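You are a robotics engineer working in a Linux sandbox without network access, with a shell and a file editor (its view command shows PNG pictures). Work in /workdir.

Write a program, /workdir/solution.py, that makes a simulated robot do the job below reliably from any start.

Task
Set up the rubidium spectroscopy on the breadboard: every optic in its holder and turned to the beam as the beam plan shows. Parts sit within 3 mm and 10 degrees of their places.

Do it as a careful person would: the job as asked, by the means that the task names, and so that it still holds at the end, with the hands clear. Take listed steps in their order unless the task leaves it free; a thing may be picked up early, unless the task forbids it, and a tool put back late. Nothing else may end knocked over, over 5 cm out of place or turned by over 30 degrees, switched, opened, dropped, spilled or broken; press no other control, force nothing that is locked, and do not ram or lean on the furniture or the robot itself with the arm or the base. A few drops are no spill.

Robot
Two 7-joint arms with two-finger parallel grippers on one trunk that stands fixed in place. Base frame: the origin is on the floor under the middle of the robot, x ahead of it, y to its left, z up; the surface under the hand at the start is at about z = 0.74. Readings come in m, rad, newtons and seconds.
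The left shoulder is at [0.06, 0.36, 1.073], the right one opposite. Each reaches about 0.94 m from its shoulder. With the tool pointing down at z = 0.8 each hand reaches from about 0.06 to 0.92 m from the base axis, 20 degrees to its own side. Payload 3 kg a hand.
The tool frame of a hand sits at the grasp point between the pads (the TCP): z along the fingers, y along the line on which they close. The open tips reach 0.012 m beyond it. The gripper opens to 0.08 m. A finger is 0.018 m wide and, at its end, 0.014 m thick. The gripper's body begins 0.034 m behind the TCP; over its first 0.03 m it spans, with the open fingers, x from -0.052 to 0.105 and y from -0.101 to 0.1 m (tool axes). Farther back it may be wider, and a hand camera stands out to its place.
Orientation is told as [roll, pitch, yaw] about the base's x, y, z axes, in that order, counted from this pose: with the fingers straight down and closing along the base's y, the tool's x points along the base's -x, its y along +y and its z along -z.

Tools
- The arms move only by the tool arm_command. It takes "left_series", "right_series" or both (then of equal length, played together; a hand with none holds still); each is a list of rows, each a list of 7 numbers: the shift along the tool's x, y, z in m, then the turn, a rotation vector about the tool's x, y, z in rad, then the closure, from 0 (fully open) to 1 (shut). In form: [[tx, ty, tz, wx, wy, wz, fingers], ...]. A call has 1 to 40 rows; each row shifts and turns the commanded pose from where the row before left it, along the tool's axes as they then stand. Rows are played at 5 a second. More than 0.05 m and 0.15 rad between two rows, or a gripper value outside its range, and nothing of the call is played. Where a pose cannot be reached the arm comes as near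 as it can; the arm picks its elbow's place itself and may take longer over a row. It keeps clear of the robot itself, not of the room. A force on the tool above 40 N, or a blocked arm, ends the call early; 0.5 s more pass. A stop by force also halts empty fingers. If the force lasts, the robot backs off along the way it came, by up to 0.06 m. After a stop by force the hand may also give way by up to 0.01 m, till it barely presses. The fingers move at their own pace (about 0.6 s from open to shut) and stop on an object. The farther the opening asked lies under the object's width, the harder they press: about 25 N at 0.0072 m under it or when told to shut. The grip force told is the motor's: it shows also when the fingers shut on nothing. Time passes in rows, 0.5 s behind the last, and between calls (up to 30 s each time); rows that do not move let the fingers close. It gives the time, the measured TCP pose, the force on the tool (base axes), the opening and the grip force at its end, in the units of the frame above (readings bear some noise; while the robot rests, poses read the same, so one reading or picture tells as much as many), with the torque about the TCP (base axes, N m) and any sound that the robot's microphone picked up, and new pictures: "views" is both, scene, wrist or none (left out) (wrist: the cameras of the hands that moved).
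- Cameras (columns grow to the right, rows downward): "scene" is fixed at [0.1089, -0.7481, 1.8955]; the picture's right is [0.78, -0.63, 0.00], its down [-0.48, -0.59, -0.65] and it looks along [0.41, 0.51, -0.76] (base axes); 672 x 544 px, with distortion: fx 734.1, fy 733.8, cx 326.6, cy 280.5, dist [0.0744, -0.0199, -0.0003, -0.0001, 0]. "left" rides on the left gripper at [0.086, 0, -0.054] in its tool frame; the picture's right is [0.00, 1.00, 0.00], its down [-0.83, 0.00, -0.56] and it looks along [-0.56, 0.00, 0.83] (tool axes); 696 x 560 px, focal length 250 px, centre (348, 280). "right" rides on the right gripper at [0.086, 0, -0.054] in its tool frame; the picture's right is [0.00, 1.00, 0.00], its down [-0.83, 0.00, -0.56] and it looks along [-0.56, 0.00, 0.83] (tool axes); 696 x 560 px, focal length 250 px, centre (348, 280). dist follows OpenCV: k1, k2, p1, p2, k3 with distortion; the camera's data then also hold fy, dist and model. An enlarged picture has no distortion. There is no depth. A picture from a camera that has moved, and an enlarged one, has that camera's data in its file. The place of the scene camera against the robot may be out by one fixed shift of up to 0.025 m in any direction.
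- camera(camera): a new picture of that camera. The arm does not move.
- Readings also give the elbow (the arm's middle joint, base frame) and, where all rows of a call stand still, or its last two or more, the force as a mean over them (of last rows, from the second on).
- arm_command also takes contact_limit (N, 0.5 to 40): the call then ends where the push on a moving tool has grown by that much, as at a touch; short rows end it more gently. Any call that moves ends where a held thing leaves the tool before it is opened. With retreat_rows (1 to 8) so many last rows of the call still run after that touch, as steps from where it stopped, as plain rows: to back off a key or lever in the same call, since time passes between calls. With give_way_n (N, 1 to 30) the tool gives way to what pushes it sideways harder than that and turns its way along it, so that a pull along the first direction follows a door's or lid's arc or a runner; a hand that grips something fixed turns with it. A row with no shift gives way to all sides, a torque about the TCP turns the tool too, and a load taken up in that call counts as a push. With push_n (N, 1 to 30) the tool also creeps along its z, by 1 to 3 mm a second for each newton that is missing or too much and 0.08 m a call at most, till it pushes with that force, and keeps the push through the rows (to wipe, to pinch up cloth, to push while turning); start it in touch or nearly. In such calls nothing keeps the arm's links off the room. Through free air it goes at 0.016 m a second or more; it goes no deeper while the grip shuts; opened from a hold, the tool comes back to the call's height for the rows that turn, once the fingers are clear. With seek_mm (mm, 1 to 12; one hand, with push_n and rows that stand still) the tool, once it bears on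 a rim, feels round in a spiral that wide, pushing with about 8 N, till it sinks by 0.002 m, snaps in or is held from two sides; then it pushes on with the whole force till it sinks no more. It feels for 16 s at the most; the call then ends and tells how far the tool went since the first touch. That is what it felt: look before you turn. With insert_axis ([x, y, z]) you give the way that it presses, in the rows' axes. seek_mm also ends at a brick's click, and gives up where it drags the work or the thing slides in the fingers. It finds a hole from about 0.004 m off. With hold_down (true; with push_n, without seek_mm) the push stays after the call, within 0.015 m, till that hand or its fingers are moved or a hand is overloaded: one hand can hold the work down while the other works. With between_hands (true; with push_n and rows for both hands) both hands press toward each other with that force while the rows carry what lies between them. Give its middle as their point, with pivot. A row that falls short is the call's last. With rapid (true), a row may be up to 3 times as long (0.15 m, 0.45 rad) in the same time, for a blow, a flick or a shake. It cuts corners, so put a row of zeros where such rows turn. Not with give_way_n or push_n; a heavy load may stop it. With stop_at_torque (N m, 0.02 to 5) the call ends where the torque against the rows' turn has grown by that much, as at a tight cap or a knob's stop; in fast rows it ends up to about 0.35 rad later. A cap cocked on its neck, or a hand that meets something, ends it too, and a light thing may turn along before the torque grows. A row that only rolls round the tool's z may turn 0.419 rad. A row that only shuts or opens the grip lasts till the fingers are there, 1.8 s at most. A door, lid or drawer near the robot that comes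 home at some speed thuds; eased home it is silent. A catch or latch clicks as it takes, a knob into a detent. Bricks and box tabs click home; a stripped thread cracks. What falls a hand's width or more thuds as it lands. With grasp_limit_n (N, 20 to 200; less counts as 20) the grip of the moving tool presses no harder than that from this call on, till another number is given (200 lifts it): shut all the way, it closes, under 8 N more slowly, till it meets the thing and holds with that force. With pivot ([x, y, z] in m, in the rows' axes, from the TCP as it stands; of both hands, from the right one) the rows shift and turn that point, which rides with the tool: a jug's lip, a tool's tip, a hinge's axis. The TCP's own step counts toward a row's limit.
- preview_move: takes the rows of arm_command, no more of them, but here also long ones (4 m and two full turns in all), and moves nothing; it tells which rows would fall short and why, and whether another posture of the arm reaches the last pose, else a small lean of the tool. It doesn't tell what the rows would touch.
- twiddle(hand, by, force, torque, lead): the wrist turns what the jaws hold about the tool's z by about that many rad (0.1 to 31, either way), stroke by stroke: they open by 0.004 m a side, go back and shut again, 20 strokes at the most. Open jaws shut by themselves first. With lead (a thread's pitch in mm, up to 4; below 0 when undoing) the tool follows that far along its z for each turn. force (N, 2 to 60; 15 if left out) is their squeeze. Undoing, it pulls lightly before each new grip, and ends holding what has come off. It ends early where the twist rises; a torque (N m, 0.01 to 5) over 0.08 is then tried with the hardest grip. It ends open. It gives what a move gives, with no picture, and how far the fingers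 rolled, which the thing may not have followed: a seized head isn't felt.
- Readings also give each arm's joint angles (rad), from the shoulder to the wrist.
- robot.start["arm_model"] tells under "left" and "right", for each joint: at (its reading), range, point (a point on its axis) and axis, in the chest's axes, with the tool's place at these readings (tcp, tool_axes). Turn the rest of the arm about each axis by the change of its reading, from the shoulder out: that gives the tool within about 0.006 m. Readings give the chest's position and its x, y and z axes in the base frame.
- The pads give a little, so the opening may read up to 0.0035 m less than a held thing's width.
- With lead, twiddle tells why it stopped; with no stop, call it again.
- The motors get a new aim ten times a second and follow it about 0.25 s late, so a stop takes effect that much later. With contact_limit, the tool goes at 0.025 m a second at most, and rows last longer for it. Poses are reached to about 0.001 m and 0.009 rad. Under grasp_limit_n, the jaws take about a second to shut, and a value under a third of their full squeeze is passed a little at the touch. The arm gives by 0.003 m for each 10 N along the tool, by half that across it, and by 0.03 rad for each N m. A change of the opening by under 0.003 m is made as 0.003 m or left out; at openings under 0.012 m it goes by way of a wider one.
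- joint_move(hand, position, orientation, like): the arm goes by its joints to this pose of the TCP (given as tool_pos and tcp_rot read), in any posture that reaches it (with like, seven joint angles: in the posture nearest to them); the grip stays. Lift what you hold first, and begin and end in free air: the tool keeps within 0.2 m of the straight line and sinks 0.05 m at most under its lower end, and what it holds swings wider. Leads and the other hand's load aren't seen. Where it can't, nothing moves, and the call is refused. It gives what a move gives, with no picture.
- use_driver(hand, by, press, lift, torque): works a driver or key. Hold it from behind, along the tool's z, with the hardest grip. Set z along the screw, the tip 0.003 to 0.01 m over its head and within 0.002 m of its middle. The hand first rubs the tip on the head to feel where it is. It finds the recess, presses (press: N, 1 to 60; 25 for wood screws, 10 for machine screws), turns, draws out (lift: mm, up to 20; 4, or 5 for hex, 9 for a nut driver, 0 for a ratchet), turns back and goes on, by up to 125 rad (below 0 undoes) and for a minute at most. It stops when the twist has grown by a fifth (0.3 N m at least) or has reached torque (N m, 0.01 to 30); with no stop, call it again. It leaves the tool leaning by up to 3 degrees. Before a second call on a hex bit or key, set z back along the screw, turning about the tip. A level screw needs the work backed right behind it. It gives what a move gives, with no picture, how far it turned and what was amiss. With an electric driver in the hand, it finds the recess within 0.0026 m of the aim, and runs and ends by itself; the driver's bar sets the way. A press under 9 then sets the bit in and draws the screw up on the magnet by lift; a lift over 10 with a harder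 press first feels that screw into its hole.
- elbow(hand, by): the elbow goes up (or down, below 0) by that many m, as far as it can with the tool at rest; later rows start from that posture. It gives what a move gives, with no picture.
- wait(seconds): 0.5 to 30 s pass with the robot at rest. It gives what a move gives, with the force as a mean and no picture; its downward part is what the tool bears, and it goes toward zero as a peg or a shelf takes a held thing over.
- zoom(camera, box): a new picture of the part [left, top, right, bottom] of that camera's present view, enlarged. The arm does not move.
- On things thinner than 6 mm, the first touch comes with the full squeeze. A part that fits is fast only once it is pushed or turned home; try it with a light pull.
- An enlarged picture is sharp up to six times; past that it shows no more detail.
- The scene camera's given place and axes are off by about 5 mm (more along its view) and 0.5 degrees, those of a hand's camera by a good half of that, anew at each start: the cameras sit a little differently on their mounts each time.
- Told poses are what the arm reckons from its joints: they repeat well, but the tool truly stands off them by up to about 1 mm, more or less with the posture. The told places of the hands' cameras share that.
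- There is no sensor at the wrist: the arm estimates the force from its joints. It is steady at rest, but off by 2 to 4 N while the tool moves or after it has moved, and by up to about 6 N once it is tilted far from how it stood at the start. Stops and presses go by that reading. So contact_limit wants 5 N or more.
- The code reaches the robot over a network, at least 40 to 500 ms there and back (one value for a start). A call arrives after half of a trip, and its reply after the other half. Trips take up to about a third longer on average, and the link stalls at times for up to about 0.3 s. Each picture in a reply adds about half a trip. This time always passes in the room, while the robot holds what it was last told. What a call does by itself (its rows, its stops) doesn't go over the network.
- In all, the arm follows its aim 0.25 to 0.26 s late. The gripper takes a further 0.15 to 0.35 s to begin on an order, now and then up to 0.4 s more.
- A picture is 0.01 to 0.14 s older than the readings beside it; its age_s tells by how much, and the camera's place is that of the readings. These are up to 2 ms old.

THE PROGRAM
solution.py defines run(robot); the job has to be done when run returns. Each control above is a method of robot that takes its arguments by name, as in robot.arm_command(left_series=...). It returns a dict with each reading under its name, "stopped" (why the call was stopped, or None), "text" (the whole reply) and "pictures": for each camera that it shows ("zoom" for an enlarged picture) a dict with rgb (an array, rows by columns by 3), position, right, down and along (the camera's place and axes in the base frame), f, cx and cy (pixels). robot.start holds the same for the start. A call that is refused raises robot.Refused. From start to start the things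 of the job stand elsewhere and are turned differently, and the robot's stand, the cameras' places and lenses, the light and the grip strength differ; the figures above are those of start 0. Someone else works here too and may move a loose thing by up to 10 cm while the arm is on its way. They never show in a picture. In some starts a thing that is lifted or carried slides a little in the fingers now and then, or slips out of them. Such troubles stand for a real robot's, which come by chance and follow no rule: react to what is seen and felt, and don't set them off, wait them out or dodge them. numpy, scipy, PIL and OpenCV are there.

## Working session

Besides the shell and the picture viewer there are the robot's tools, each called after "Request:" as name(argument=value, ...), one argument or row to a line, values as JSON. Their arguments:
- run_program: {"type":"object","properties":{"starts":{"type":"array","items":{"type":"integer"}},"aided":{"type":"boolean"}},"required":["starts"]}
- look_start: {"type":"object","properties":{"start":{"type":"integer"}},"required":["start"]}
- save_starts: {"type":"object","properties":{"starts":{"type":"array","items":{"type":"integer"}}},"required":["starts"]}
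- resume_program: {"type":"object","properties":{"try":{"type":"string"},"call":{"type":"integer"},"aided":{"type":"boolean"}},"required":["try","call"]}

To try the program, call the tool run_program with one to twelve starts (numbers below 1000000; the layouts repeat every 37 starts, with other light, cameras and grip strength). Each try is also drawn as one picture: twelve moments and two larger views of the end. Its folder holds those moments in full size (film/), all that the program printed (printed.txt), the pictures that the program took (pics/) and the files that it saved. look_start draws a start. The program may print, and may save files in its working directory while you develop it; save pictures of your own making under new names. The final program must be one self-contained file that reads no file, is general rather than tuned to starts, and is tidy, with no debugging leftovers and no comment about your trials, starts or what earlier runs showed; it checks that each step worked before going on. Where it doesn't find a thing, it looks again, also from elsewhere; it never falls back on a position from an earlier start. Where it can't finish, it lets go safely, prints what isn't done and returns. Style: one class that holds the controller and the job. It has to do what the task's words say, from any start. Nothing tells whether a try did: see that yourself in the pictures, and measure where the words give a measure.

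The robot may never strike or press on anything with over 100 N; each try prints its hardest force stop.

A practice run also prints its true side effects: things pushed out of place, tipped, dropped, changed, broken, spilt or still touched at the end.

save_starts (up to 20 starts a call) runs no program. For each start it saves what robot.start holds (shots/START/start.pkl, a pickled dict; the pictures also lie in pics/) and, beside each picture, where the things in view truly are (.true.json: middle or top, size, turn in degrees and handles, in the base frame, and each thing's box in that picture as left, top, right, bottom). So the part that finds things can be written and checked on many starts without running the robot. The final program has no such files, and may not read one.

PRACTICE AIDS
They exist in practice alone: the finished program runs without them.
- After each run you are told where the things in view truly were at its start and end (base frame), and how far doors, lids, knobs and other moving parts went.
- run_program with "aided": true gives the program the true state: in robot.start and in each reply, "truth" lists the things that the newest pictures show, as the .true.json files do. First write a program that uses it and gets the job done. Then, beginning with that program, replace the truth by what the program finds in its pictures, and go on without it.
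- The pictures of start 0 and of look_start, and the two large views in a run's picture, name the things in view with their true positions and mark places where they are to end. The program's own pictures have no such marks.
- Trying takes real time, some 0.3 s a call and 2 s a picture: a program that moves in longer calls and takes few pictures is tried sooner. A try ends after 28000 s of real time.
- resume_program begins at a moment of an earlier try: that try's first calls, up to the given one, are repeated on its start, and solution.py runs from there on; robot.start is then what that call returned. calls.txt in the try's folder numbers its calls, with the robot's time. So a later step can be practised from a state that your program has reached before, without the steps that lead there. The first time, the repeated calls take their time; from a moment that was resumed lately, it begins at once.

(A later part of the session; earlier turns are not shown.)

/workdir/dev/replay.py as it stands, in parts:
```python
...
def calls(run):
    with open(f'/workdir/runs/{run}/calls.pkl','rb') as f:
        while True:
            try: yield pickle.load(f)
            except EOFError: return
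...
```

```bash
cd /workdir; cat > dev/verify.py <<'E'
# verify.py FILE : lines "start: <true end list>" ; prints the worst miss against the plan
import re,sys,numpy as np
PLAN=[('collimator',95,0,180,360,5),('iris',95,115,0,180,0),('mirror',95,185,-45,360,8),('dump',55,65,-90,360,2),('mirror',0,185,45,360,8),('blue',0,125,0,180,0),('cube',0,65,90,180,0),('cell',0,-8,90,180,0),('yellow',0,-80,0,180,0),('filter',0,-130,0,180,0),('mirror',0,-185,180,360,8),('mirror',-78,65,45,360,8),('lens',-78,-20,0,180,0),('photodiode',-78,-105,180,360,0)]
Z=dict(collimator=795,iris=797,mirror=797,dump=793,blue=797,cube=792,cell=816,yellow=797,filter=796,lens=797,photodiode=804)
for line in open(sys.argv[1]):
    s,rest=line.split(':',1); T=[(m[0],np.array(eval(m[1]))*1e3,float(m[2])) for m in re.findall(r'(\w+) (\[.*?\]) (-?\d+)',rest)]
    blue=[t for t in T if t[0]=='blue'][0][1]; o=np.array([round((blue[0]-35)/50)*50+35,round((blue[1]-125-10)/50)*50+10]); W=[]
    for k,x,y,d,m,off in PLAN:
        a=np.radians(d); want=np.r_[o+(x,y)+off*np.array([-np.sin(a),np.cos(a)])*(-1 if k=='collimator' else 1),Z[k]]
        t=min((t for t in T if t[0]==k),key=lambda t:np.linalg.norm(t[1]-want)); W.append((np.linalg.norm(t[1]-want),abs((t[2]-d+m/2)%m-m/2),k))
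    print(s,len(T),'board',o,'worst %.1f mm (%s), %.0f deg (%s)'%(max(W)[0],max(W)[2],*max(W,key=lambda w:w[1])[1:]))
E
cat > out/end025.txt <<'E'
24: cell [0.536,0.051,0.816] -90 blue [0.535,0.185,0.797] 0 mirror [0.53,0.251,0.797] 45 photodiode [0.457,-0.044,0.804] 179 iris [0.63,0.175,0.797] 0 mirror [0.636,0.25,0.797] -46 filter [0.535,-0.07,0.796] 0 cube [0.535,0.125,0.792] -90 lens [0.457,0.04,0.797] 0 mirror [0.451,0.13,0.797] 45 collimator [0.63,0.065,0.795] 177 yellow [0.535,-0.02,0.797] 0 mirror [0.535,-0.133,0.797] -180 dump [0.592,0.125,0.793] -90
25: cell [0.535,0.051,0.816] 90 blue [0.535,0.185,0.797] 180 mirror [0.636,0.25,0.797] -46 photodiode [0.457,-0.045,0.804] 180 iris [0.63,0.175,0.797] 0 mirror [0.451,0.13,0.797] 45 filter [0.535,-0.07,0.796] 0 cube [0.535,0.125,0.792] 90 lens [0.457,0.04,0.797] 180 mirror [0.535,-0.133,0.797] -180 collimator [0.63,0.065,0.795] -180 yellow [0.535,-0.02,0.797] 1 mirror [0.53,0.25,0.797] 44 dump [0.592,0.125,0.793] -90
26: cell [0.536,-0.098,0.816] 90 blue [0.535,0.035,0.797] 0 mirror [0.636,0.101,0.797] -45 photodiode [0.457,-0.194,0.804] -180 iris [0.63,0.025,0.797] -180 mirror [0.529,0.101,0.797] 46 filter [0.535,-0.22,0.796] 1 cube [0.535,-0.025,0.792] -90 lens [0.457,-0.11,0.797] 0 mirror [0.535,-0.283,0.797] 179 collimator [0.63,-0.085,0.795] -180 yellow [0.535,-0.17,0.797] 180 mirror [0.451,-0.019,0.797] 44 dump [0.592,-0.025,0.793] -90
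27: cell [0.635,-0.098,0.816] -90 blue [0.635,0.035,0.797] -1 mirror [0.736,0.101,0.797] -45 photodiode [0.557,-0.194,0.804] -180 iris [0.73,0.025,0.797] -179 mirror [0.551,-0.019,0.797] 45 filter [0.635,-0.22,0.796] 1 cube [0.635,-0.025,0.792] 90 lens [0.557,-0.11,0.797] 180 mirror [0.629,0.101,0.797] 45 collimator [0.73,-0.085,0.795] -179 yellow [0.635,-0.17,0.797] 0 mirror [0.635,-0.283,0.797] -180 dump [0.692,-0.024,0.793] -90
28: cell [0.585,0.002,0.816] 90 blue [0.585,0.135,0.797] 0 mirror [0.502,0.081,0.797] 44 photodiode [0.507,-0.095,0.804] -179 iris [0.68,0.125,0.797] 180 mirror [0.58,0.201,0.797] 45 filter [0.585,-0.12,0.796] -1 cube [0.585,0.075,0.792] -90 lens [0.507,-0.01,0.797] 0 mirror [0.585,-0.183,0.797] 180 collimator [0.68,0.015,0.795] 180 yellow [0.585,-0.07,0.797] 0 mirror [0.686,0.201,0.797] -45 dump [0.642,0.075,0.793] -90
29: cell [0.536,0.052,0.816] -90 blue [0.535,0.185,0.797] 0 mirror [0.53,0.251,0.797] 45 photodiode [0.457,-0.045,0.804] -180 iris [0.63,0.175,0.797] 180 mirror [0.636,0.251,0.797] -45 filter [0.535,-0.07,0.796] 0 cube [0.535,0.125,0.792] -90 lens [0.457,0.04,0.797] -180 mirror [0.535,-0.133,0.797] -180 collimator [0.63,0.065,0.795] 180 yellow [0.535,-0.02,0.797] -179 mirror [0.452,0.131,0.797] 45 dump [0.592,0.125,0.793] -90
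30: cell [0.584,0.052,0.816] 90 blue [0.585,0.185,0.797] 0 mirror [0.579,0.251,0.797] 45 photodiode [0.507,-0.045,0.804] 180 iris [0.68,0.175,0.797] 0 mirror [0.585,-0.133,0.797] 179 filter [0.585,-0.07,0.796] -179 cube [0.585,0.125,0.792] 90 lens [0.507,0.04,0.797] 180 mirror [0.686,0.251,0.797] -45 collimator [0.68,0.065,0.795] -180 yellow [0.585,-0.02,0.797] 180 mirror [0.502,0.131,0.797] 45 dump [0.642,0.125,0.793] -90
31: cell [0.535,-0.097,0.816] 90 blue [0.535,0.035,0.797] 0 mirror [0.451,-0.019,0.797] 45 photodiode [0.457,-0.195,0.804] 180 iris [0.63,0.025,0.797] -179 mirror [0.635,0.101,0.797] -45 filter [0.535,-0.22,0.796] -1 cube [0.535,-0.025,0.792] 90 lens [0.457,-0.11,0.797] -1 mirror [0.535,-0.283,0.797] 180 collimator [0.63,-0.085,0.795] -180 yellow [0.535,-0.17,0.797] 0 mirror [0.529,0.101,0.797] 45 dump [0.592,-0.024,0.793] -90
E
python dev/verify.py out/end025.txt
```

```text
24 14 board [535  60] worst 1.4 mm (cell), 3 deg (collimator)
25 14 board [535  60] worst 1.0 mm (cell), 1 deg (mirror)
26 14 board [535 -90] worst 1.0 mm (photodiode), 1 deg (mirror)
27 14 board [635 -90] worst 1.0 mm (photodiode), 1 deg (collimator)
28 14 board [585  10] worst 0.7 mm (mirror), 1 deg (filter)
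29 14 board [535  60] worst 1.0 mm (cell), 1 deg (yellow)
30 14 board [585  60] worst 1.0 mm (cell), 1 deg (filter)
31 14 board [535 -90] worst 1.0 mm (dump), 1 deg (iris)
```

View /workdir/runs/025_start29/film.png

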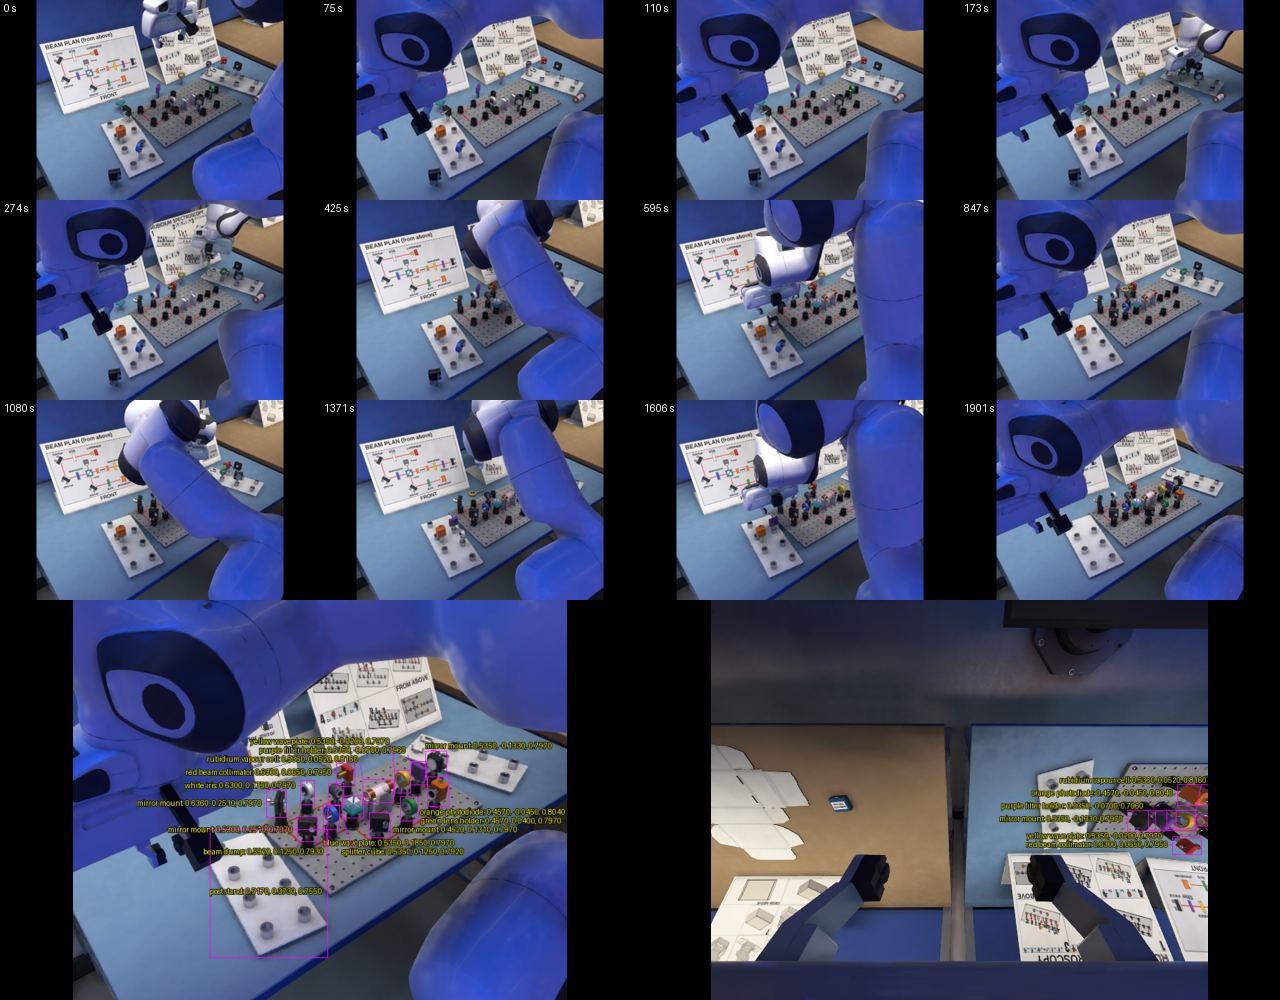

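Request:
run_program(
  starts=[32,33,34,35,36,205,316,427],
)

```text
start 32: the program ran to its end; ended at 1448 s after 749 calls; force stops 0; side effects: none; picture: runs/026_start32/film.png
truly, at the start (base frame, m): rubidium vapour cell middle [0.72, -0.21, 0.765], turned -83.0 degrees; blue waveplate middle [0.716, -0.076, 0.791], turned -71.0 degrees; mirror mount middle [0.69, 0.113, 0.789], turned -166.0 degrees; orange photodiode middle [0.617, 0.298, 0.785], turned -74.0 degrees; white iris middle [0.642, 0.044, 0.791], turned -127.0 degrees; mirror mount middle [0.857, -0.001, 0.778], turned 34.0 degrees; purple filter holder middle [0.781, 0.105, 0.777], turned 106.0 degrees; splitter cube middle [0.753, 0.159, 0.784], turned -164.0 degrees; green lens holder middle [0.662, -0.311, 0.791], turned 166.0 degrees; mirror mount middle [0.945, -0.261, 0.778], turned 52.0 degrees; red beam collimator middle [0.619, -0.719, 0.755], turned 141.0 degrees; yellow waveplate middle [0.497, -0.436, 0.778], turned 117.0 degrees; mirror mount middle [0.536, -0.312, 0.778], turned -175.0 degrees; beam dump middle [0.659, -0.269, 0.787], turned 111.0 degrees; post stand middle [0.693, -0.47, 0.755], turned -91.0 degrees; post stand middle [0.675, 0.182, 0.755], turned -90.0 degrees
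truly, at the end (base frame, m): rubidium vapour cell middle [0.684, -0.148, 0.816], turned -90.0 degrees; blue waveplate middle [0.685, -0.015, 0.797], turned 0.0 degrees; mirror mount middle [0.785, 0.051, 0.797], turned -45.0 degrees; orange photodiode middle [0.607, -0.244, 0.804], turned 180.0 degrees; white iris middle [0.78, -0.025, 0.797], turned 180.0 degrees; mirror mount middle [0.68, 0.051, 0.797], turned 45.0 degrees; purple filter holder middle [0.685, -0.27, 0.796], turned -180.0 degrees; splitter cube middle [0.685, -0.075, 0.792], turned -90.0 degrees; green lens holder middle [0.607, -0.16, 0.797], turned 0.0 degrees; mirror mount middle [0.685, -0.333, 0.797], turned 179.0 degrees; red beam collimator middle [0.78, -0.135, 0.795], turned -180.0 degrees; yellow waveplate middle [0.685, -0.22, 0.797], turned 179.0 degrees; mirror mount middle [0.602, -0.069, 0.797], turned 45.0 degrees; beam dump middle [0.742, -0.075, 0.793], turned -90.0 degrees
All optics are in place.

start 33: the program ran to its end; ended at 1123 s after 509 calls; force stops 0; side effects: none; picture: runs/026_start33/film.png
truly, at the start (base frame, m): rubidium vapour cell middle [0.836, -0.06, 0.76], turned 16.0 degrees; blue waveplate middle [0.847, 0.265, 0.789], turned -72.0 degrees; mirror mount middle [0.65, 0.066, 0.791], turned 51.0 degrees; orange photodiode middle [0.659, -0.048, 0.798], turned 159.0 degrees; white iris middle [0.642, -0.094, 0.791], turned -174.0 degrees; mirror mount middle [0.796, 0.401, 0.757], turned -166.0 degrees; purple filter holder middle [0.744, 0.376, 0.777], turned -98.0 degrees; splitter cube middle [0.844, 0.143, 0.773], turned -2.0 degrees; green lens holder middle [0.636, -0.137, 0.791], turned 0.0 degrees; mirror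 mount middle [0.789, -0.218, 0.791], turned 99.0 degrees; red beam collimator middle [0.534, -0.18, 0.776], turned 26.0 degrees; yellow waveplate middle [0.804, -0.469, 0.778], turned 90.0 degrees; mirror mount middle [0.851, -0.43, 0.778], turned -134.0 degrees; beam dump middle [0.807, -0.311, 0.774], turned -165.0 degrees; post stand middle [0.648, -0.359, 0.755], turned -90.0 degrees; post stand middle [0.704, 0.271, 0.755], turned -93.0 degrees
truly, at the end (base frame, m): rubidium vapour cell middle [0.684, -0.048, 0.816], turned 90.0 degrees; blue waveplate middle [0.685, 0.085, 0.797], turned 0.0 degrees; mirror mount middle [0.68, 0.151, 0.797], turned 45.0 degrees; orange photodiode middle [0.607, -0.144, 0.804], turned 180.0 degrees; white iris middle [0.78, 0.075, 0.797], turned -179.0 degrees; mirror mount middle [0.786, 0.151, 0.797], turned -45.0 degrees; purple filter holder middle [0.685, -0.17, 0.796], turned 179.0 degrees; splitter cube middle [0.685, 0.025, 0.792], turned -90.0 degrees; green lens holder middle [0.607, -0.06, 0.797], turned 0.0 degrees; mirror mount middle [0.602, 0.031, 0.797], turned 45.0 degrees; red beam collimator middle [0.78, -0.035, 0.795], turned 180.0 degrees; yellow waveplate middle [0.685, -0.12, 0.797], turned 178.0 degrees; mirror mount middle [0.685, -0.233, 0.797], turned 179.0 degrees; beam dump middle [0.742, 0.025, 0.793], turned -90.0 degrees
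All optics are in place.

start 34: the program ran to its end; ended at 937 s after 432 calls; force stops 0; side effects: none; picture: runs/026_start34/film.png
truly, at the start (base frame, m): rubidium vapour cell middle [0.357, -0.28, 0.763], turned -83.0 degrees; blue waveplate middle [0.614, 0.485, 0.778], turned -6.0 degrees; mirror mount middle [0.471, 0.301, 0.778], turned -68.0 degrees; orange photodiode middle [0.696, 0.491, 0.785], turned 36.0 degrees; white iris middle [0.697, 0.37, 0.778], turned 94.0 degrees; mirror mount middle [0.606, 0.383, 0.789], turned 71.0 degrees; purple filter holder middle [0.629, 0.318, 0.788], turned 6.0 degrees; splitter cube middle [0.682, 0.158, 0.773], turned -56.0 degrees; green lens holder middle [0.536, -0.047, 0.791], turned 79.0 degrees; mirror mount middle [0.651, -0.361, 0.778], turned 32.0 degrees; red beam collimator middle [0.47, -0.007, 0.789], turned -28.0 degrees; yellow waveplate middle [0.539, -0.337, 0.778], turned -117.0 degrees; mirror mount middle [0.698, -0.114, 0.778], turned -128.0 degrees; beam dump middle [0.514, -0.1, 0.787], turned 30.0 degrees; post stand middle [0.5, -0.248, 0.755], turned -95.0 degrees; post stand middle [0.507, 0.378, 0.755], turned -91.0 degrees
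truly, at the end (base frame, m): rubidium vapour cell middle [0.535, 0.052, 0.816], turned 90.0 degrees; blue waveplate middle [0.535, 0.185, 0.797], turned 0.0 degrees; mirror mount middle [0.529, 0.251, 0.797], turned 45.0 degrees; orange photodiode middle [0.457, -0.045, 0.804], turned -180.0 degrees; white iris middle [0.63, 0.175, 0.797], turned 0.0 degrees; mirror mount middle [0.636, 0.251, 0.797], turned -46.0 degrees; purple filter holder middle [0.535, -0.07, 0.796], turned 0.0 degrees; splitter cube middle [0.535, 0.125, 0.792], turned -90.0 degrees; green lens holder middle [0.457, 0.04, 0.797], turned 179.0 degrees; mirror mount middle [0.535, -0.133, 0.797], turned 180.0 degrees; red beam collimator middle [0.63, 0.065, 0.795], turned 180.0 degrees; yellow waveplate middle [0.535, -0.02, 0.797], turned 0.0 degrees; mirror mount middle [0.451, 0.131, 0.797], turned 45.0 degrees; beam dump middle [0.592, 0.125, 0.793], turned -90.0 degrees; post stand middle [0.507, 0.378, 0.755], turned -91.0 degrees
All optics are in place.

start 35: the program ran to its end; ended at 698 s after 413 calls; force stops 0; side effects: none; picture: runs/026_start35/film.png
truly, at the start (base frame, m): rubidium vapour cell middle [0.527, -0.203, 0.765], turned 12.0 degrees; blue waveplate middle [0.636, 0.275, 0.778], turned 143.0 degrees; mirror mount middle [0.516, 0.234, 0.791], turned 93.0 degrees; orange photodiode middle [0.651, 0.18, 0.798], turned 108.0 degrees; white iris middle [0.571, 0.213, 0.791], turned 179.0 degrees; mirror mount middle [0.643, 0.422, 0.778], turned 100.0 degrees; purple filter holder middle [0.459, 0.176, 0.777], turned -87.0 degrees; splitter cube middle [0.568, 0.465, 0.773], turned 159.0 degrees; green lens holder middle [0.673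, -0.41, 0.778], turned 80.0 degrees; mirror mount middle [0.479, -0.039, 0.778], turned 65.0 degrees; red beam collimator middle [0.566, 0.035, 0.789], turned -161.0 degrees; yellow waveplate middle [0.625, -0.145, 0.791], turned 115.0 degrees; mirror mount middle [0.799, -0.233, 0.778], turned -174.0 degrees; beam dump middle [0.647, -0.289, 0.785], turned -47.0 degrees; post stand middle [0.635, -0.301, 0.755], turned -90.0 degrees; post stand middle [0.662, 0.347, 0.755], turned -96.0 degrees
truly, at the end (base frame, m): rubidium vapour cell middle [0.636, 0.003, 0.816], turned -90.0 degrees; blue waveplate middle [0.635, 0.135, 0.797], turned 180.0 degrees; mirror mount middle [0.629, 0.201, 0.797], turned 45.0 degrees; orange photodiode middle [0.557, -0.095, 0.804], turned -180.0 degrees; white iris middle [0.73, 0.125, 0.797], turned -1.0 degrees; mirror mount middle [0.736, 0.201, 0.797], turned -46.0 degrees; purple filter holder middle [0.635, -0.12, 0.796], turned 0.0 degrees; splitter cube middle [0.635, 0.075, 0.792], turned 90.0 degrees; green lens holder middle [0.557, -0.01, 0.797], turned 0.0 degrees; mirror mount middle [0.551, 0.081, 0.797], turned 45.0 degrees; red beam collimator middle [0.73, 0.015, 0.795], turned 179.0 degrees; yellow waveplate middle [0.635, -0.07, 0.797], turned -180.0 degrees; mirror mount middle [0.635, -0.183, 0.797], turned 179.0 degrees; beam dump middle [0.692, 0.075, 0.793], turned -89.0 degrees
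All optics are in place.

start 36: the program ran to its end; ended at 1240 s after 589 calls; force stops 0; side effects: none; picture: runs/026_start36/film.png
truly, at the start (base frame, m): rubidium vapour cell middle [0.775, -0.43, 0.752], turned 105.0 degrees; blue waveplate middle [0.522, 0.213, 0.778], turned -61.0 degrees; mirror mount middle [0.728, 0.058, 0.791], turned 15.0 degrees; orange photodiode middle [0.594, 0.466, 0.785], turned -60.0 degrees; white iris middle [0.632, 0.011, 0.791], turned -103.0 degrees; mirror mount middle [0.626, 0.101, 0.791], turned 27.0 degrees; purple filter holder middle [0.845, 0.214, 0.777], turned 82.0 degrees; splitter cube middle [0.736, 0.431, 0.773], turned 47.0 degrees; green lens holder middle [0.551, -0.117, 0.778], turned 5.0 degrees; mirror mount middle [0.543, -0.436, 0.778], turned -89.0 degrees; red beam collimator middle [0.684, -0.253, 0.766], turned -15.0 degrees; yellow waveplate middle [0.679, -0.425, 0.778], turned 72.0 degrees; mirror mount middle [0.665, -0.104, 0.791], turned -70.0 degrees; beam dump middle [0.731, -0.054, 0.787], turned 67.0 degrees; post stand middle [0.714, 0.341, 0.755], turned -97.0 degrees; post stand middle [0.675, -0.312, 0.755], turned -90.0 degrees
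truly, at the end (base frame, m): rubidium vapour cell middle [0.685, 0.002, 0.816], turned 90.0 degrees; blue waveplate middle [0.685, 0.135, 0.797], turned -1.0 degrees; mirror mount middle [0.785, 0.201, 0.797], turned -45.0 degrees; orange photodiode middle [0.607, -0.094, 0.804], turned -180.0 degrees; white iris middle [0.78, 0.126, 0.797], turned 179.0 degrees; mirror mount middle [0.679, 0.201, 0.797], turned 45.0 degrees; purple filter holder middle [0.685, -0.12, 0.796], turned 0.0 degrees; splitter cube middle [0.685, 0.076, 0.792], turned -90.0 degrees; green lens holder middle [0.607, -0.01, 0.797], turned 0.0 degrees; mirror mount middle [0.685, -0.183, 0.797], turned 178.0 degrees; red beam collimator middle [0.78, 0.015, 0.795], turned -178.0 degrees; yellow waveplate middle [0.685, -0.07, 0.797], turned 0.0 degrees; mirror mount middle [0.601, 0.081, 0.797], turned 45.0 degrees; beam dump middle [0.742, 0.076, 0.793], turned -90.0 degrees
All optics are in place.

start 205: the program ran to its end; ended at 1296 s after 649 calls; force stops 0; side effects: none; picture: runs/026_start205/film.png
truly, at the start (base frame, m): rubidium vapour cell middle [0.639, -0.055, 0.765], turned -120.0 degrees; blue waveplate middle [0.841, 0.47, 0.778], turned -88.0 degrees; mirror mount middle [0.859, 0.394, 0.759], turned 7.0 degrees; orange photodiode middle [0.596, 0.492, 0.785], turned 12.0 degrees; white iris middle [0.732, 0.499, 0.778], turned 77.0 degrees; mirror mount middle [0.602, 0.349, 0.789], turned -39.0 degrees; purple filter holder middle [0.665, 0.054, 0.79], turned -57.0 degrees; splitter cube middle [0.805, 0.282, 0.786], turned -169.0 degrees; green lens holder middle [0.545, -0.316, 0.778], turned 2.0 degrees; mirror mount middle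 [0.721, -0.369, 0.778], turned -130.0 degrees; red beam collimator middle [0.866, -0.193, 0.76], turned 114.0 degrees; yellow waveplate middle [0.826, -0.062, 0.778], turned -115.0 degrees; mirror mount middle [0.784, -0.255, 0.789], turned 151.0 degrees; beam dump middle [0.619, 0.016, 0.787], turned -3.0 degrees; post stand middle [0.703, -0.245, 0.755], turned -83.0 degrees; post stand middle [0.675, 0.382, 0.755], turned -90.0 degrees
truly, at the end (base frame, m): rubidium vapour cell middle [0.686, 0.053, 0.816], turned -90.0 degrees; blue waveplate middle [0.685, 0.185, 0.797], turned -1.0 degrees; mirror mount middle [0.785, 0.251, 0.797], turned -44.0 degrees; orange photodiode middle [0.607, -0.044, 0.804], turned 180.0 degrees; white iris middle [0.78, 0.175, 0.797], turned 0.0 degrees; mirror mount middle [0.679, 0.251, 0.797], turned 45.0 degrees; purple filter holder middle [0.685, -0.07, 0.796], turned 1.0 degrees; splitter cube middle [0.685, 0.125, 0.792], turned 90.0 degrees; green lens holder middle [0.607, 0.04, 0.797], turned 0.0 degrees; mirror mount middle [0.685, -0.133, 0.797], turned -180.0 degrees; red beam collimator middle [0.78, 0.065, 0.795], turned 180.0 degrees; yellow waveplate middle [0.685, -0.02, 0.797], turned 179.0 degrees; mirror mount middle [0.601, 0.131, 0.797], turned 45.0 degrees; beam dump middle [0.742, 0.126, 0.793], turned -90.0 degrees
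All optics are in place.

start 316: the program ran to its end; ended at 1523 s after 720 calls; force stops 0; side effects: none; picture: runs/026_start316/film.png
truly, at the start (base frame, m): rubidium vapour cell middle [0.639, -0.055, 0.765], turned -120.0 degrees; blue waveplate middle [0.841, 0.47, 0.778], turned -88.0 degrees; mirror mount middle [0.859, 0.394, 0.759], turned 7.0 degrees; orange photodiode middle [0.596, 0.492, 0.785], turned 12.0 degrees; white iris middle [0.732, 0.499, 0.778], turned 77.0 degrees; mirror mount middle [0.602, 0.349, 0.789], turned -39.0 degrees; purple filter holder middle [0.665, 0.054, 0.79], turned -57.0 degrees; splitter cube middle [0.805, 0.282, 0.786], turned -169.0 degrees; green lens holder middle [0.545, -0.316, 0.778], turned 2.0 degrees; mirror mount middle [0.721, -0.369, 0.778], turned -130.0 degrees; red beam collimator middle [0.866, -0.193, 0.76], turned 114.0 degrees; yellow waveplate middle [0.826, -0.062, 0.778], turned -115.0 degrees; mirror mount middle [0.784, -0.255, 0.789], turned 151.0 degrees; beam dump middle [0.619, 0.016, 0.787], turned -3.0 degrees; post stand middle [0.703, -0.245, 0.755], turned -83.0 degrees; post stand middle [0.675, 0.382, 0.755], turned -90.0 degrees
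truly, at the end (base frame, m): rubidium vapour cell middle [0.685, 0.052, 0.816], turned -90.0 degrees; blue waveplate middle [0.685, 0.185, 0.797], turned 180.0 degrees; mirror mount middle [0.786, 0.251, 0.797], turned -45.0 degrees; orange photodiode middle [0.607, -0.044, 0.804], turned -180.0 degrees; white iris middle [0.78, 0.175, 0.797], turned 0.0 degrees; mirror mount middle [0.679, 0.251, 0.797], turned 44.0 degrees; purple filter holder middle [0.685, -0.07, 0.796], turned 1.0 degrees; splitter cube middle [0.685, 0.125, 0.792], turned -90.0 degrees; green lens holder middle [0.607, 0.04, 0.797], turned 1.0 degrees; mirror mount middle [0.685, -0.133, 0.797], turned -180.0 degrees; red beam collimator middle [0.78, 0.065, 0.795], turned 180.0 degrees; yellow waveplate middle [0.685, -0.02, 0.797], turned -179.0 degrees; mirror mount middle [0.601, 0.131, 0.797], turned 45.0 degrees; beam dump middle [0.742, 0.125, 0.793], turned -90.0 degrees
All optics are in place.

start 427: the program ran to its end; ended at 1374 s after 631 calls; force stops 0; side effects: none; picture: runs/026_start427/film.png
truly, at the start (base frame, m): rubidium vapour cell middle [0.639, -0.055, 0.765], turned -120.0 degrees; blue waveplate middle [0.841, 0.47, 0.778], turned -88.0 degrees; mirror mount middle [0.859, 0.394, 0.759], turned 7.0 degrees; orange photodiode middle [0.596, 0.492, 0.785], turned 12.0 degrees; white iris middle [0.732, 0.499, 0.778], turned 77.0 degrees; mirror mount middle [0.602, 0.349, 0.789], turned -39.0 degrees; purple filter holder middle [0.665, 0.054, 0.79], turned -57.0 degrees; splitter cube middle [0.805, 0.282, 0.786], turned -169.0 degrees; green lens holder middle [0.545, -0.316, 0.778], turned 2.0 degrees; mirror mount middle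 [0.721, -0.369, 0.778], turned -130.0 degrees; red beam collimator middle [0.866, -0.193, 0.76], turned 114.0 degrees; yellow waveplate middle [0.826, -0.062, 0.778], turned -115.0 degrees; mirror mount middle [0.784, -0.255, 0.789], turned 151.0 degrees; beam dump middle [0.619, 0.016, 0.787], turned -3.0 degrees; post stand middle [0.703, -0.245, 0.755], turned -83.0 degrees; post stand middle [0.675, 0.382, 0.755], turned -90.0 degrees
truly, at the end (base frame, m): rubidium vapour cell middle [0.685, 0.052, 0.816], turned 90.0 degrees; blue waveplate middle [0.685, 0.185, 0.797], turned -179.0 degrees; mirror mount middle [0.786, 0.251, 0.797], turned -46.0 degrees; orange photodiode middle [0.607, -0.044, 0.804], turned -180.0 degrees; white iris middle [0.78, 0.175, 0.797], turned 0.0 degrees; mirror mount middle [0.679, 0.251, 0.797], turned 44.0 degrees; purple filter holder middle [0.685, -0.07, 0.796], turned 0.0 degrees; splitter cube middle [0.685, 0.125, 0.792], turned 90.0 degrees; green lens holder middle [0.607, 0.04, 0.797], turned 0.0 degrees; mirror mount middle [0.685, -0.133, 0.797], turned 180.0 degrees; red beam collimator middle [0.78, 0.065, 0.795], turned 180.0 degrees; yellow waveplate middle [0.685, -0.02, 0.797], turned -180.0 degrees; mirror mount middle [0.601, 0.131, 0.797], turned 46.0 degrees; beam dump middle [0.742, 0.125, 0.793], turned -90.0 degrees
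All optics are in place.
```

```bash
cd /workdir; cmp solution.py out/v025_final.py && cmp solution.py runs/026_start36/solution.py && cmp solution.py runs/025_start24/solution.py && echo "solution.py is the tested file"; cat > out/end026.txt <<'E'
32: cell [0.684,-0.148,0.816] -90 blue [0.685,-0.015,0.797] 0 mirror [0.785,0.051,0.797] -45 photodiode [0.607,-0.244,0.804] 180 iris [0.78,-0.025,0.797] 180 mirror [0.68,0.051,0.797] 45 filter [0.685,-0.27,0.796] -180 cube [0.685,-0.075,0.792] -90 lens [0.607,-0.16,0.797] 0 mirror [0.685,-0.333,0.797] 179 collimator [0.78,-0.135,0.795] -180 yellow [0.685,-0.22,0.797] 179 mirror [0.602,-0.069,0.797] 45 dump [0.742,-0.075,0.793] -90
33: cell [0.684,-0.048,0.816] 90 blue [0.685,0.085,0.797] 0 mirror [0.68,0.151,0.797] 45 photodiode [0.607,-0.144,0.804] 180 iris [0.78,0.075,0.797] -179 mirror [0.786,0.151,0.797] -45 filter [0.685,-0.17,0.796] 179 cube [0.685,0.025,0.792] -90 lens [0.607,-0.06,0.797] 0 mirror [0.602,0.031,0.797] 45 collimator [0.78,-0.035,0.795] 180 yellow [0.685,-0.12,0.797] 178 mirror [0.685,-0.233,0.797] 179 dump [0.742,0.025,0.793] -90
34: cell [0.535,0.052,0.816] 90 blue [0.535,0.185,0.797] 0 mirror [0.529,0.251,0.797] 45 photodiode [0.457,-0.045,0.804] -180 iris [0.63,0.175,0.797] 0 mirror [0.636,0.251,0.797] -46 filter [0.535,-0.07,0.796] 0 cube [0.535,0.125,0.792] -90 lens [0.457,0.04,0.797] 179 mirror [0.535,-0.133,0.797] 180 collimator [0.63,0.065,0.795] 180 yellow [0.535,-0.02,0.797] 0 mirror [0.451,0.131,0.797] 45 dump [0.592,0.125,0.793] -90
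35: cell [0.636,0.003,0.816] -90 blue [0.635,0.135,0.797] 180 mirror [0.629,0.201,0.797] 45 photodiode [0.557,-0.095,0.804] -180 iris [0.73,0.125,0.797] -1 mirror [0.736,0.201,0.797] -46 filter [0.635,-0.12,0.796] 0 cube [0.635,0.075,0.792] 90 lens [0.557,-0.01,0.797] 0 mirror [0.551,0.081,0.797] 45 collimator [0.73,0.015,0.795] 179 yellow [0.635,-0.07,0.797] -180 mirror [0.635,-0.183,0.797] 179 dump [0.692,0.075,0.793] -89
36: cell [0.685,0.002,0.816] 90 blue [0.685,0.135,0.797] -1 mirror [0.785,0.201,0.797] -45 photodiode [0.607,-0.094,0.804] -180 iris [0.78,0.126,0.797] 179 mirror [0.679,0.201,0.797] 45 filter [0.685,-0.12,0.796] 0 cube [0.685,0.076,0.792] -90 lens [0.607,-0.01,0.797] 0 mirror [0.685,-0.183,0.797] 178 collimator [0.78,0.015,0.795] -178 yellow [0.685,-0.07,0.797] 0 mirror [0.601,0.081,0.797] 45 dump [0.742,0.076,0.793] -90
205: cell [0.686,0.053,0.816] -90 blue [0.685,0.185,0.797] -1 mirror [0.785,0.251,0.797] -44 photodiode [0.607,-0.044,0.804] 180 iris [0.78,0.175,0.797] 0 mirror [0.679,0.251,0.797] 45 filter [0.685,-0.07,0.796] 1 cube [0.685,0.125,0.792] 90 lens [0.607,0.04,0.797] 0 mirror [0.685,-0.133,0.797] -180 collimator [0.78,0.065,0.795] 180 yellow [0.685,-0.02,0.797] 179 mirror [0.601,0.131,0.797] 45 dump [0.742,0.126,0.793] -90
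316: cell [0.685,0.052,0.816] -90 blue [0.685,0.185,0.797] 180 mirror [0.786,0.251,0.797] -45 photodiode [0.607,-0.044,0.804] -180 iris [0.78,0.175,0.797] 0 mirror [0.679,0.251,0.797] 44 filter [0.685,-0.07,0.796] 1 cube [0.685,0.125,0.792] -90 lens [0.607,0.04,0.797] 1 mirror [0.685,-0.133,0.797] -180 collimator [0.78,0.065,0.795] 180 yellow [0.685,-0.02,0.797] -179 mirror [0.601,0.131,0.797] 45 dump [0.742,0.125,0.793] -90
427: cell [0.685,0.052,0.816] 90 blue [0.685,0.185,0.797] -179 mirror [0.786,0.251,0.797] -46 photodiode [0.607,-0.044,0.804] -180 iris [0.78,0.175,0.797] 0 mirror [0.679,0.251,0.797] 44 filter [0.685,-0.07,0.796] 0 cube [0.685,0.125,0.792] 90 lens [0.607,0.04,0.797] 0 mirror [0.685,-0.133,0.797] 180 collimator [0.78,0.065,0.795] 180 yellow [0.685,-0.02,0.797] -180 mirror [0.601,0.131,0.797] 46 dump [0.742,0.125,0.793] -90
E
python dev/verify.py out/end026.txt; ls runs/025_start29/pics | wc -l; ls runs/025_start29/pics | sed -n '7,30p' | tr '\n' ' '; cat runs/025_start29/pics/003_left.json 2>/dev/null | head -c 600
```

```text
solution.py is the tested file
32 14 board [ 685 -140] worst 1.0 mm (photodiode), 1 deg (yellow)
33 14 board [685 -40] worst 1.0 mm (photodiode), 2 deg (yellow)
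34 14 board [535  60] worst 0.5 mm (mirror), 1 deg (mirror)
35 14 board [635  10] worst 1.4 mm (cell), 1 deg (collimator)
36 14 board [685  10] worst 1.0 mm (iris), 2 deg (collimator)
205 14 board [685  60] worst 1.4 mm (cell), 1 deg (mirror)
316 14 board [685  60] worst 1.0 mm (photodiode), 1 deg (mirror)
427 14 board [685  60] worst 1.0 mm (photodiode), 1 deg (mirror)
524
004_left.json 004_left.png 006_left.json 006_left.png 008_left.json 008_left.png 011_left.json 011_left.png 013_left.json 013_left.png 016_left.json 016_left.png 018_left.json 018_left.png 022_right.json 022_right.png 024_right.json 024_right.png 027_right.json 027_right.png 029_right.json 029_right.png 032_right.json 032_right.png 
```

```bash
cd /workdir; for r in 025_start24 025_start25 025_start27 025_start29 024_start60 024_start76; do echo "== $r"; awk '{printf "%s", ($4=="arm_command"?"a":$4=="camera"?"C":$4=="zoom"?"Z":$4=="preview_move"?"\nP":"J")}' runs/$r/calls.txt | tail -n +2 | tr '\n' ' ' | sed 's/aCaCaCaC/[L]/g'; echo; done
```

```text
== 025_start24
PaaaCaaaaCaZaaaZaaaCaaC PaaaCaa[L]aC PaaaCaaaaCaaaaCaC PaaaCaaaaCaZaaaZaa[L]aC PaaaCaaaaCaC PaaaCaaaaCaaaaCaC PaaaCaaaaCaZaaaZaaaCaCaC PaaaCaaaaCaZaaaZaaaCaaaCaC PaaaCaaaaCaaaaCaCaC PaaaCaaaaCaZaaaZaaaCaC PaaaCaaaaCaZaaaaZaaaCaC PaaaCaaaaCaZaaaaZaaaCaC PaaaCaaaaCaZaaaZaaaCaC PaaaCaaaaCaZaaaaZaaaCaC PaaaCaaaaCaZaaaZaaaCaC PaaaCaaaaaaa[L]aaC PaaaCaaaaCaZaaaZaaaCaCaC PaaaCaaaaCaZaaaZaaaCaC PaaaCaaaaCaZaaaZaaaCaC PaaaCaaaaaa[L]aaaC PaaaCaaaaCaZaaaZaaaCaJaaC PaaaCaaaaCaZaaaZaaaCaCaC PaaaCaaaaaCaZaaaaZaaaCaC PaaaCaaaaCaZaaaZaaaCaaC PaaaCaaaaCaZaaaZaaaCaaC PaaaCaaaaCaZaaaaZaaaCaaC PaaaCaaaaCaZaaaZaaaCaaC PaaaCaaaaCaZaaaZaaaCaaC PaaaCaaaaCaZaaaZaaaCa[L]aCaCaaCaCaCaa
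== 025_start25
PaaaCaaaaaCaZaaaZaaaCaaC PaaaCaaaaCaZaaaZaaaCaJaaC PaaaCaaaaCaZaaaZaaaCaaC PaaaCaaaaCaZaaaZaaaCaaC PaaaCaaaaCaZaaaZaaaCaC PaaaCaaaaCaZaaaZaaaCaaC PaaaCaaaaCaZaaaZaaaCaaC PaaaCaaaaCaZaaaZaaaCaaC PaaaCaaaaCaZaaaZaZaaaZaaaCaaC PaaaCaaaaCaZaaaaZaaaCaC PaaaCaaaaCaZaaaZaaaCaaC PaaaCaaaaCaZaaaZaaaCaC PaaaCaaaaCaZaaaZaaaCaaC PaaaCaaaaCaZaaaZaaaCaaC PaaaCaaaaCaZaaaZaaaCaC PaaaCaaaaCaZaaaZaaaCaC PaaaCaaaaCaZaaaZaaaCa[L]aCaCaaCaCaCaa
== 025_start27
PaaaCaaaaCaaCaaa[L]aCaC PaaaCaaaaCaZaaaZaaaCaC PaaaCaaaaaaa[L]aaC PaaaCaaaaCaZaaaZaaaCaC PaaaCaaaaCaZaaaaZaaaCaCaC P PaC PaaaCaaaaCaZaaaZaaaCaCaC PaaaCaaaaCaZaaaaZaaaCaaC PaaaCaaaaaaa[L]aaCaC PaaaCaaaaaCaZaaaaZaaaCaC PaaaCaaaaCaZaaaaZaZaaaZaZaaaZaaaCaCaaJCaCaa[L]aaCaC PaaaCaaaaaCaaaaCaCaC PaaaCaaaaCaZaaaZaaaCaC PaaaCaaaaCaZaaaaZaaaCaaC PaaaCaaaaaa[L]aaCaC PaCaaaaa[L] PaCaaaaa[L]aC PaaaCaaaaaaa[L]aaCaC PaaaCaaaaCaZaaaZaaaCaCaC PaaaCaaaaCaZaaaZaaaCaJaC PaaaCaaaaaCaZaaaaZaaaCaaC PaaaCaaaaCaZaaaZaaaCaC PaaaCaaaaCaZaaaZaaaCaC PaaaCaaaaCaZaaaZaaaCaaC PaaaCaaaaaaa[L]a[L] PaaaCaaaaCaaa[L]aCaCaC PaaaCa[L]aaC PaaaCaaaaCaaaaCaCaC PaaaCaaaaCaZaaaZaaaCaC PaaaCaaaaCaZaaaZaaaCaC PaaaCaaaaCaZaaaaZaaaCaC PaaaCaaaaCaZaaaaZaaaCaaC PaaaCaaaaCaZaaaZaaaCaJaaC PaaaCaaaaCaZaaaaZaaaCaC PaaaCaaaaCaZaaaaZaaaCaaCaCaCa[L]aCaCaa
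== 025_start29
PaaaCaaaaCaZaaaZaaaCaaC PaaaCaaaaCaZaaaZaaaCaC PaaaCaaaaCaZaaaZaaaCaC PaaaCaaaaCaZaaaaZaaaCaaC PaaaCaaaaCaZaaaZaaaCaaC PaaaCaaaaCaZaaaaZaaaCaaC PaaaCaaaaCaZaaaaZaZaaaaZaaaCaC PaaaCaaaaaCaZaaaZaZaaaZaZaaaZaZaaaZaa[L]aCaCaaaaaCaaC PaaaCaaaaCaZaaaZaaaCaaC PaaaCaaaaCaZaaaZaZaaaZaZaaaaZaa[L]aCaCaZaaaZaaaCaC PaaaCaaaaCaZaaaZaaaCaC PaaaCaaaaCaZaaaZaaaCaaC PaaaCaaaaaa[L]a PaCaaaaaa[L] PaCaaaaa[L]aaC PaaaCaaaaCaZaaaZaaaCaaCaC PaaaCaa PaCaaaaa[L] PaCaaaaa[L] PaCaaaaa[L]aCaC PaCaaaaa[L]aC PaaaCaaaaCaZaaaZaaaCaC PaaaCaaaaCaZaaaZaaaCaCaC PaaaC PaaaaC PaaaaCaaaaCaaa[L]aCaCaC PaaaCaaaaCaZaaaZaaaCaaC PaaaCaaaaCaZaaaaZaaaCaaC PaaaCaaaaCaZaaaZaaaCaC PaaaCaaaaCaZaaaZaaaCaC PaaaCaaaaCaZaaaZaaaCaaC PaaaCa[L]aaC PaaaCaaaaCaZaaaZaaaCaC PaaaCaaaaCaZaaaaZaaaCaC PaaaCaaaaCaZaaaaZaaaCaaC PaaaCaaaaaaaa[L]aCaC PaaaCaaaaCaZaaaZaaaCaaJ[L]aCaCaaCaCaCaa
== 024_start60
PaaaCaaaaCaZaaaZaaaCaaC PaaaCaaaaaaa[L]aaC PaaaCaaaaCaZaaaZaaaCaCaC PaaaCaaaaaCaaa[L]aCaC PaaaCaaaaCaZaaaZaaaCaCaC PaaaCaaaaCaZaaaZaaaCaC PaaaCaaaaCaZaaaZaaaCaaC PaaaCaaaaCaZaaaZaaaCaC PaaaCaaaaCaZaaaZaaaCaJaaC PaaaCaaaaCaZaaaZaaaCaaC PaaaCaaaaCaZaaaZaaaCaaC PaaaCaaaaaCaZaaaZaaaCaaC PaaaCaaaaCaZaaaZaaaCaJaC PaaaCaaaaCaZaaaZaaaCaaC PaaaCaaaaCaZaaaaZaaaCaaC P PaaC PaaaCaaaaCaZaaaZaaaCaC PaaaCaaaaCaZaaaZaaaCaaC PaaaCaaaaCaZaaaZaaaCaJaaC PaaaCaaaaCaZaaaaZaaaCaaC P PaJaC PaaaCaaaaaaaa[L]aCaC PaaaCaaaaCaaaaCaCaC PaaaCaaaaCaZaaaZaaaCaC PaaaCaaaaCaZaaaZaaaCaaCaCaCa[L]aCaCaa
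== 024_start76
PaaaCaaaaaa[L]aaC PaaaCaaaaCaZaaaaZaaaCaaC PaaaCaaaaCaZaaaaZaaaCaC PaaaCaaaaCaZaaaZaaaCaaC PaaaCaaaaCaZaaaZaaaCaaC PaaaCaaaaCaZaaaZaaaCaaC PaaaCaaaaCaZaaaZaaaCaaC PaaaCaaaaCaZaaaZaaaCaaC PaaaCaaaaCaZaaaZaaaCaC PaaaCaaaaCaZaaaaZaaaCaC PaaaCaaaaCaZaaaZaaaCaaC PaaaCaaaaCaZaaaZaaaCaJaC PaaaCaaaaaa[L]aaC PaaaCaaaaCaZaaaZaaaCaC PaaaCaaaaCaZaaaZaaaCaC PaaaCaaaaCaZaaaZaaaCaaC PaaaCaaaaCaZaaaZaa[L]a[L]aCaCaa
```

```bash
cd /workdir; cat > dev/sig.py <<'E'
import re,sys,os
for r in sys.argv[1:]:
    s=''.join({'arm_command':'a','camera':'C','zoom':'Z','preview_move':'P'}.get(l.split()[3],'J') for l in open(f'runs/{r}/calls.txt') if len(l.split())>3)
    lost=[m.end() for m in re.finditer(r'Pa{3,4}Ca{6,}J?a*C',s)]
    drags=len(re.findall(r'PaCa{5,}C',s)); again=len(re.findall(r'ZaZa',s))
    f=f'runs/{r}/log.txt'; logged=open(f).read().count('LET GO') if os.path.exists(f) else '-'
    print(r,'lost',len(lost),lost,'logged',logged,'drags',drags,'re-seatings',again)
E
python dev/sig.py $(cd runs; ls -d 022_* 023_* 024_*) | awk '{print $1,$3,"vs",$(NF-4)}' | tr '\n' ';'; echo; python dev/sig.py $(cd runs; ls -d 025_* 026_*)
```

```text
022_start38 1 vs 1;022_start40 0 vs 0;022_start42 3 vs 3;022_start43 2 vs 2;022_start45 0 vs 0;022_start47 5 vs 5;022_start48 0 vs 0;022_start78 4 vs 4;023_start49 0 vs 0;023_start50 1 vs 1;023_start51 4 vs 4;023_start52 1 vs 1;023_start53 0 vs 0;023_start54 2 vs 2;023_start55 0 vs 0;023_start56 0 vs 0;024_start57 0 vs 0;024_start58 0 vs 0;024_start60 2 vs 2;024_start74 0 vs 0;024_start76 2 vs 2;024_start81 0 vs 0;024_start83 0 vs 0;024_start84 0 vs 0;
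025_start24 lost 2 [365, 455] logged - drags 0 re-seatings 0
025_start25 lost 0 [] logged - drags 0 re-seatings 1
025_start26 lost 0 [] logged - drags 0 re-seatings 0
025_start27 lost 5 [96, 218, 388, 447, 612] logged - drags 2 re-seatings 2
025_start28 lost 0 [] logged - drags 0 re-seatings 0
025_start29 lost 2 [395, 840] logged - drags 6 re-seatings 6
025_start30 lost 2 [261, 418] logged - drags 0 re-seatings 0
025_start31 lost 0 [] logged - drags 0 re-seatings 0
026_start205 lost 3 [49, 116, 575] logged - drags 0 re-seatings 0
026_start316 lost 3 [227, 577, 602] logged - drags 0 re-seatings 2
026_start32 lost 0 [] logged - drags 0 re-seatings 0
026_start33 lost 0 [] logged - drags 0 re-seatings 0
026_start34 lost 0 [] logged - drags 0 re-seatings 0
026_start35 lost 0 [] logged - drags 0 re-seatings 0
026_start36 lost 0 [] logged - drags 0 re-seatings 8
026_start427 lost 0 [] logged - drags 0 re-seatings 0
```

```bash
cd /workdir; for r in 026_start36 026_start32; do echo "== $r"; awk '{printf "%s", ($4=="arm_command"?"a":$4=="camera"?"C":$4=="zoom"?"Z":$4=="preview_move"?"\nP"$1:"J")}' runs/$r/calls.txt | tail -n +2 | tr '\n' ' ' | sed 's/aCaCaCaC/[L]/g'; echo; done; cat > dev/sheet2.py <<'E'
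import sys,glob,cv2,numpy as np,re
def pics(r):
    C=[(int(l.split()[0]),l.split()[3]) for l in open(f'runs/{r}/calls.txt') if len(l.split())>3 and l.split()[3] in('camera','zoom')]
    F=sorted((f for f in glob.glob(f'runs/{r}/pics/*.png') if not f.split('/')[-1].startswith('000')),key=lambda f:int(f.split('/')[-1].split('_')[0]))
    assert len(C)==len(F),(len(C),len(F)); return [(n,k,f) for (n,k),f in zip(C,F)]
ims=[]
for a in sys.argv[1:]:
    r,n=a.split(':'); n,k,f=min(pics(r),key=lambda p:abs(p[0]-int(n))); im=cv2.resize(cv2.imread(f),(400,322)); cv2.putText(im,f'{r[4:]} {n}',(5,20),0,.6,(0,0,255),2); ims.append(im)
while len(ims)%4: ims.append(ims[0]*0)
cv2.imwrite('out/a.png',np.vstack([np.hstack(ims[i:i+4]) for i in range(0,len(ims),4)]))
E
```

```text
== 026_start36
P34aaaCaaaaCaZaaaZaaaCaaC P57aaaCaaaaCaZaaaZaaaCaCaC P81aaaCaaaaaCaZaaaaZaaaaCaC P106aaaCaaaaCaZaaaaZaaaCaaC P130aaaCaaaaCaZaaaZaaaCaC P152aaaCaaaaCaZaaaZaaaCaC P174aaaCaaaaCaZaaaZaaaCaaC P197aaaCaaaaaCaZaaaZaZaaaZaaaCaaC P227aaaCaaaaCaZaaaZaaaCaJaC P251aaaCaaaaCaZaaaZaaaCaaC P274aaaCaaaaCaZaaaaZaaaCaaC P298aaaCaaaaCaZaaaZaZaaaaZaaaCaaC P328aaaCaaaaCaZaaaZaZaaaZaZaaaZaa[L]aCaCaZaaaZaZaaaZaZaaaZaa[L]a[L]aCaCaCa[L][L]aCaZaaaZaZaaaZaZaaaZaa[L]aCaaaa[L]aaCaC P479aaaCaaaaCaZaaaaZaaaCaJaC P504aaaCaaaaCaZaaaZaaaCaaC P527aaaCaaaaCaZaaaZaaaCaC P549aaaCaaaaCaZaaaZaa[L]aCaCaCaaCaCaCaa
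== 026_start32
P33aaaCaaaaCaZaaaZaaaCaC P55aaaCaaaaCaZaaaZaaaCaC P77aaaCaaaaaCaaaaCaCaC P97aaaCaaaaCaZaaaaZaaaaCaaC P122aaaCaaaaCaZaaaZaaaCaCa[L]aaCa[L]aJaC P169aaaCaaaaCaZaaaZaaaCaCaC P193aaJaCaCaC P203aaaCaaaaCaZaaaZaaaCaCaC P227aaaCaaaaCaaaaCaCaC P246aaaCaaaaCaaaaCaCaC P265aaaCaaaaaCaaa[L]aCaC P291aaaCaaaaCaZaaaZaaaCaC P313aaaCaaaaCaZaaaZaaaCaCaC P337aaaCaaaaCaZaaaZaaaCaC P359aaaCaaaaCaZaaaZaaaCaC P381aaaCaaaaCaZaaaZaaaCaaC P404aaaCa[L]a[L] P427aaaCaaaaCaZaaaaZaaaCaC P450aaaCaaaaCaZaaaZaaaCaJaaC P475aaaCaaaaCaZaaaaZaaaCaaC P499 P500aJaC P505aaaCaaaaCaZaaaaZaaaCaaC P529aaaCaaaaCaZaaaZaaaCaaC P552aaaCaaaaCaZaaaaZaaaCaaC P576aaaCaaaaCaZaaaZaaaCaC P598aaaCaaaaCaZaaaZaaaCaC P620aaaCaaaaCaZaaaZaaaCaC P642aaaCaaaaCaZaaaZaaaCaC P664aaaCaaaaCaZaaaZaaaCaC P686aaaCaaaaCaZaaaZaaaCaaC P709aaaCaaaaCaZaaaZaa[L]a[L]aCaCaa
```

```bash
cd /workdir; python dev/sheet2.py 026_start36:332 026_start36:337 026_start36:339 026_start36:343 026_start36:345 026_start36:349 026_start36:351 026_start36:355 026_start36:371 026_start36:375 026_start36:387 026_start36:478 025_start27:88 025_start27:96 025_start27:98 025_start27:100
```

```text
(no output)
```

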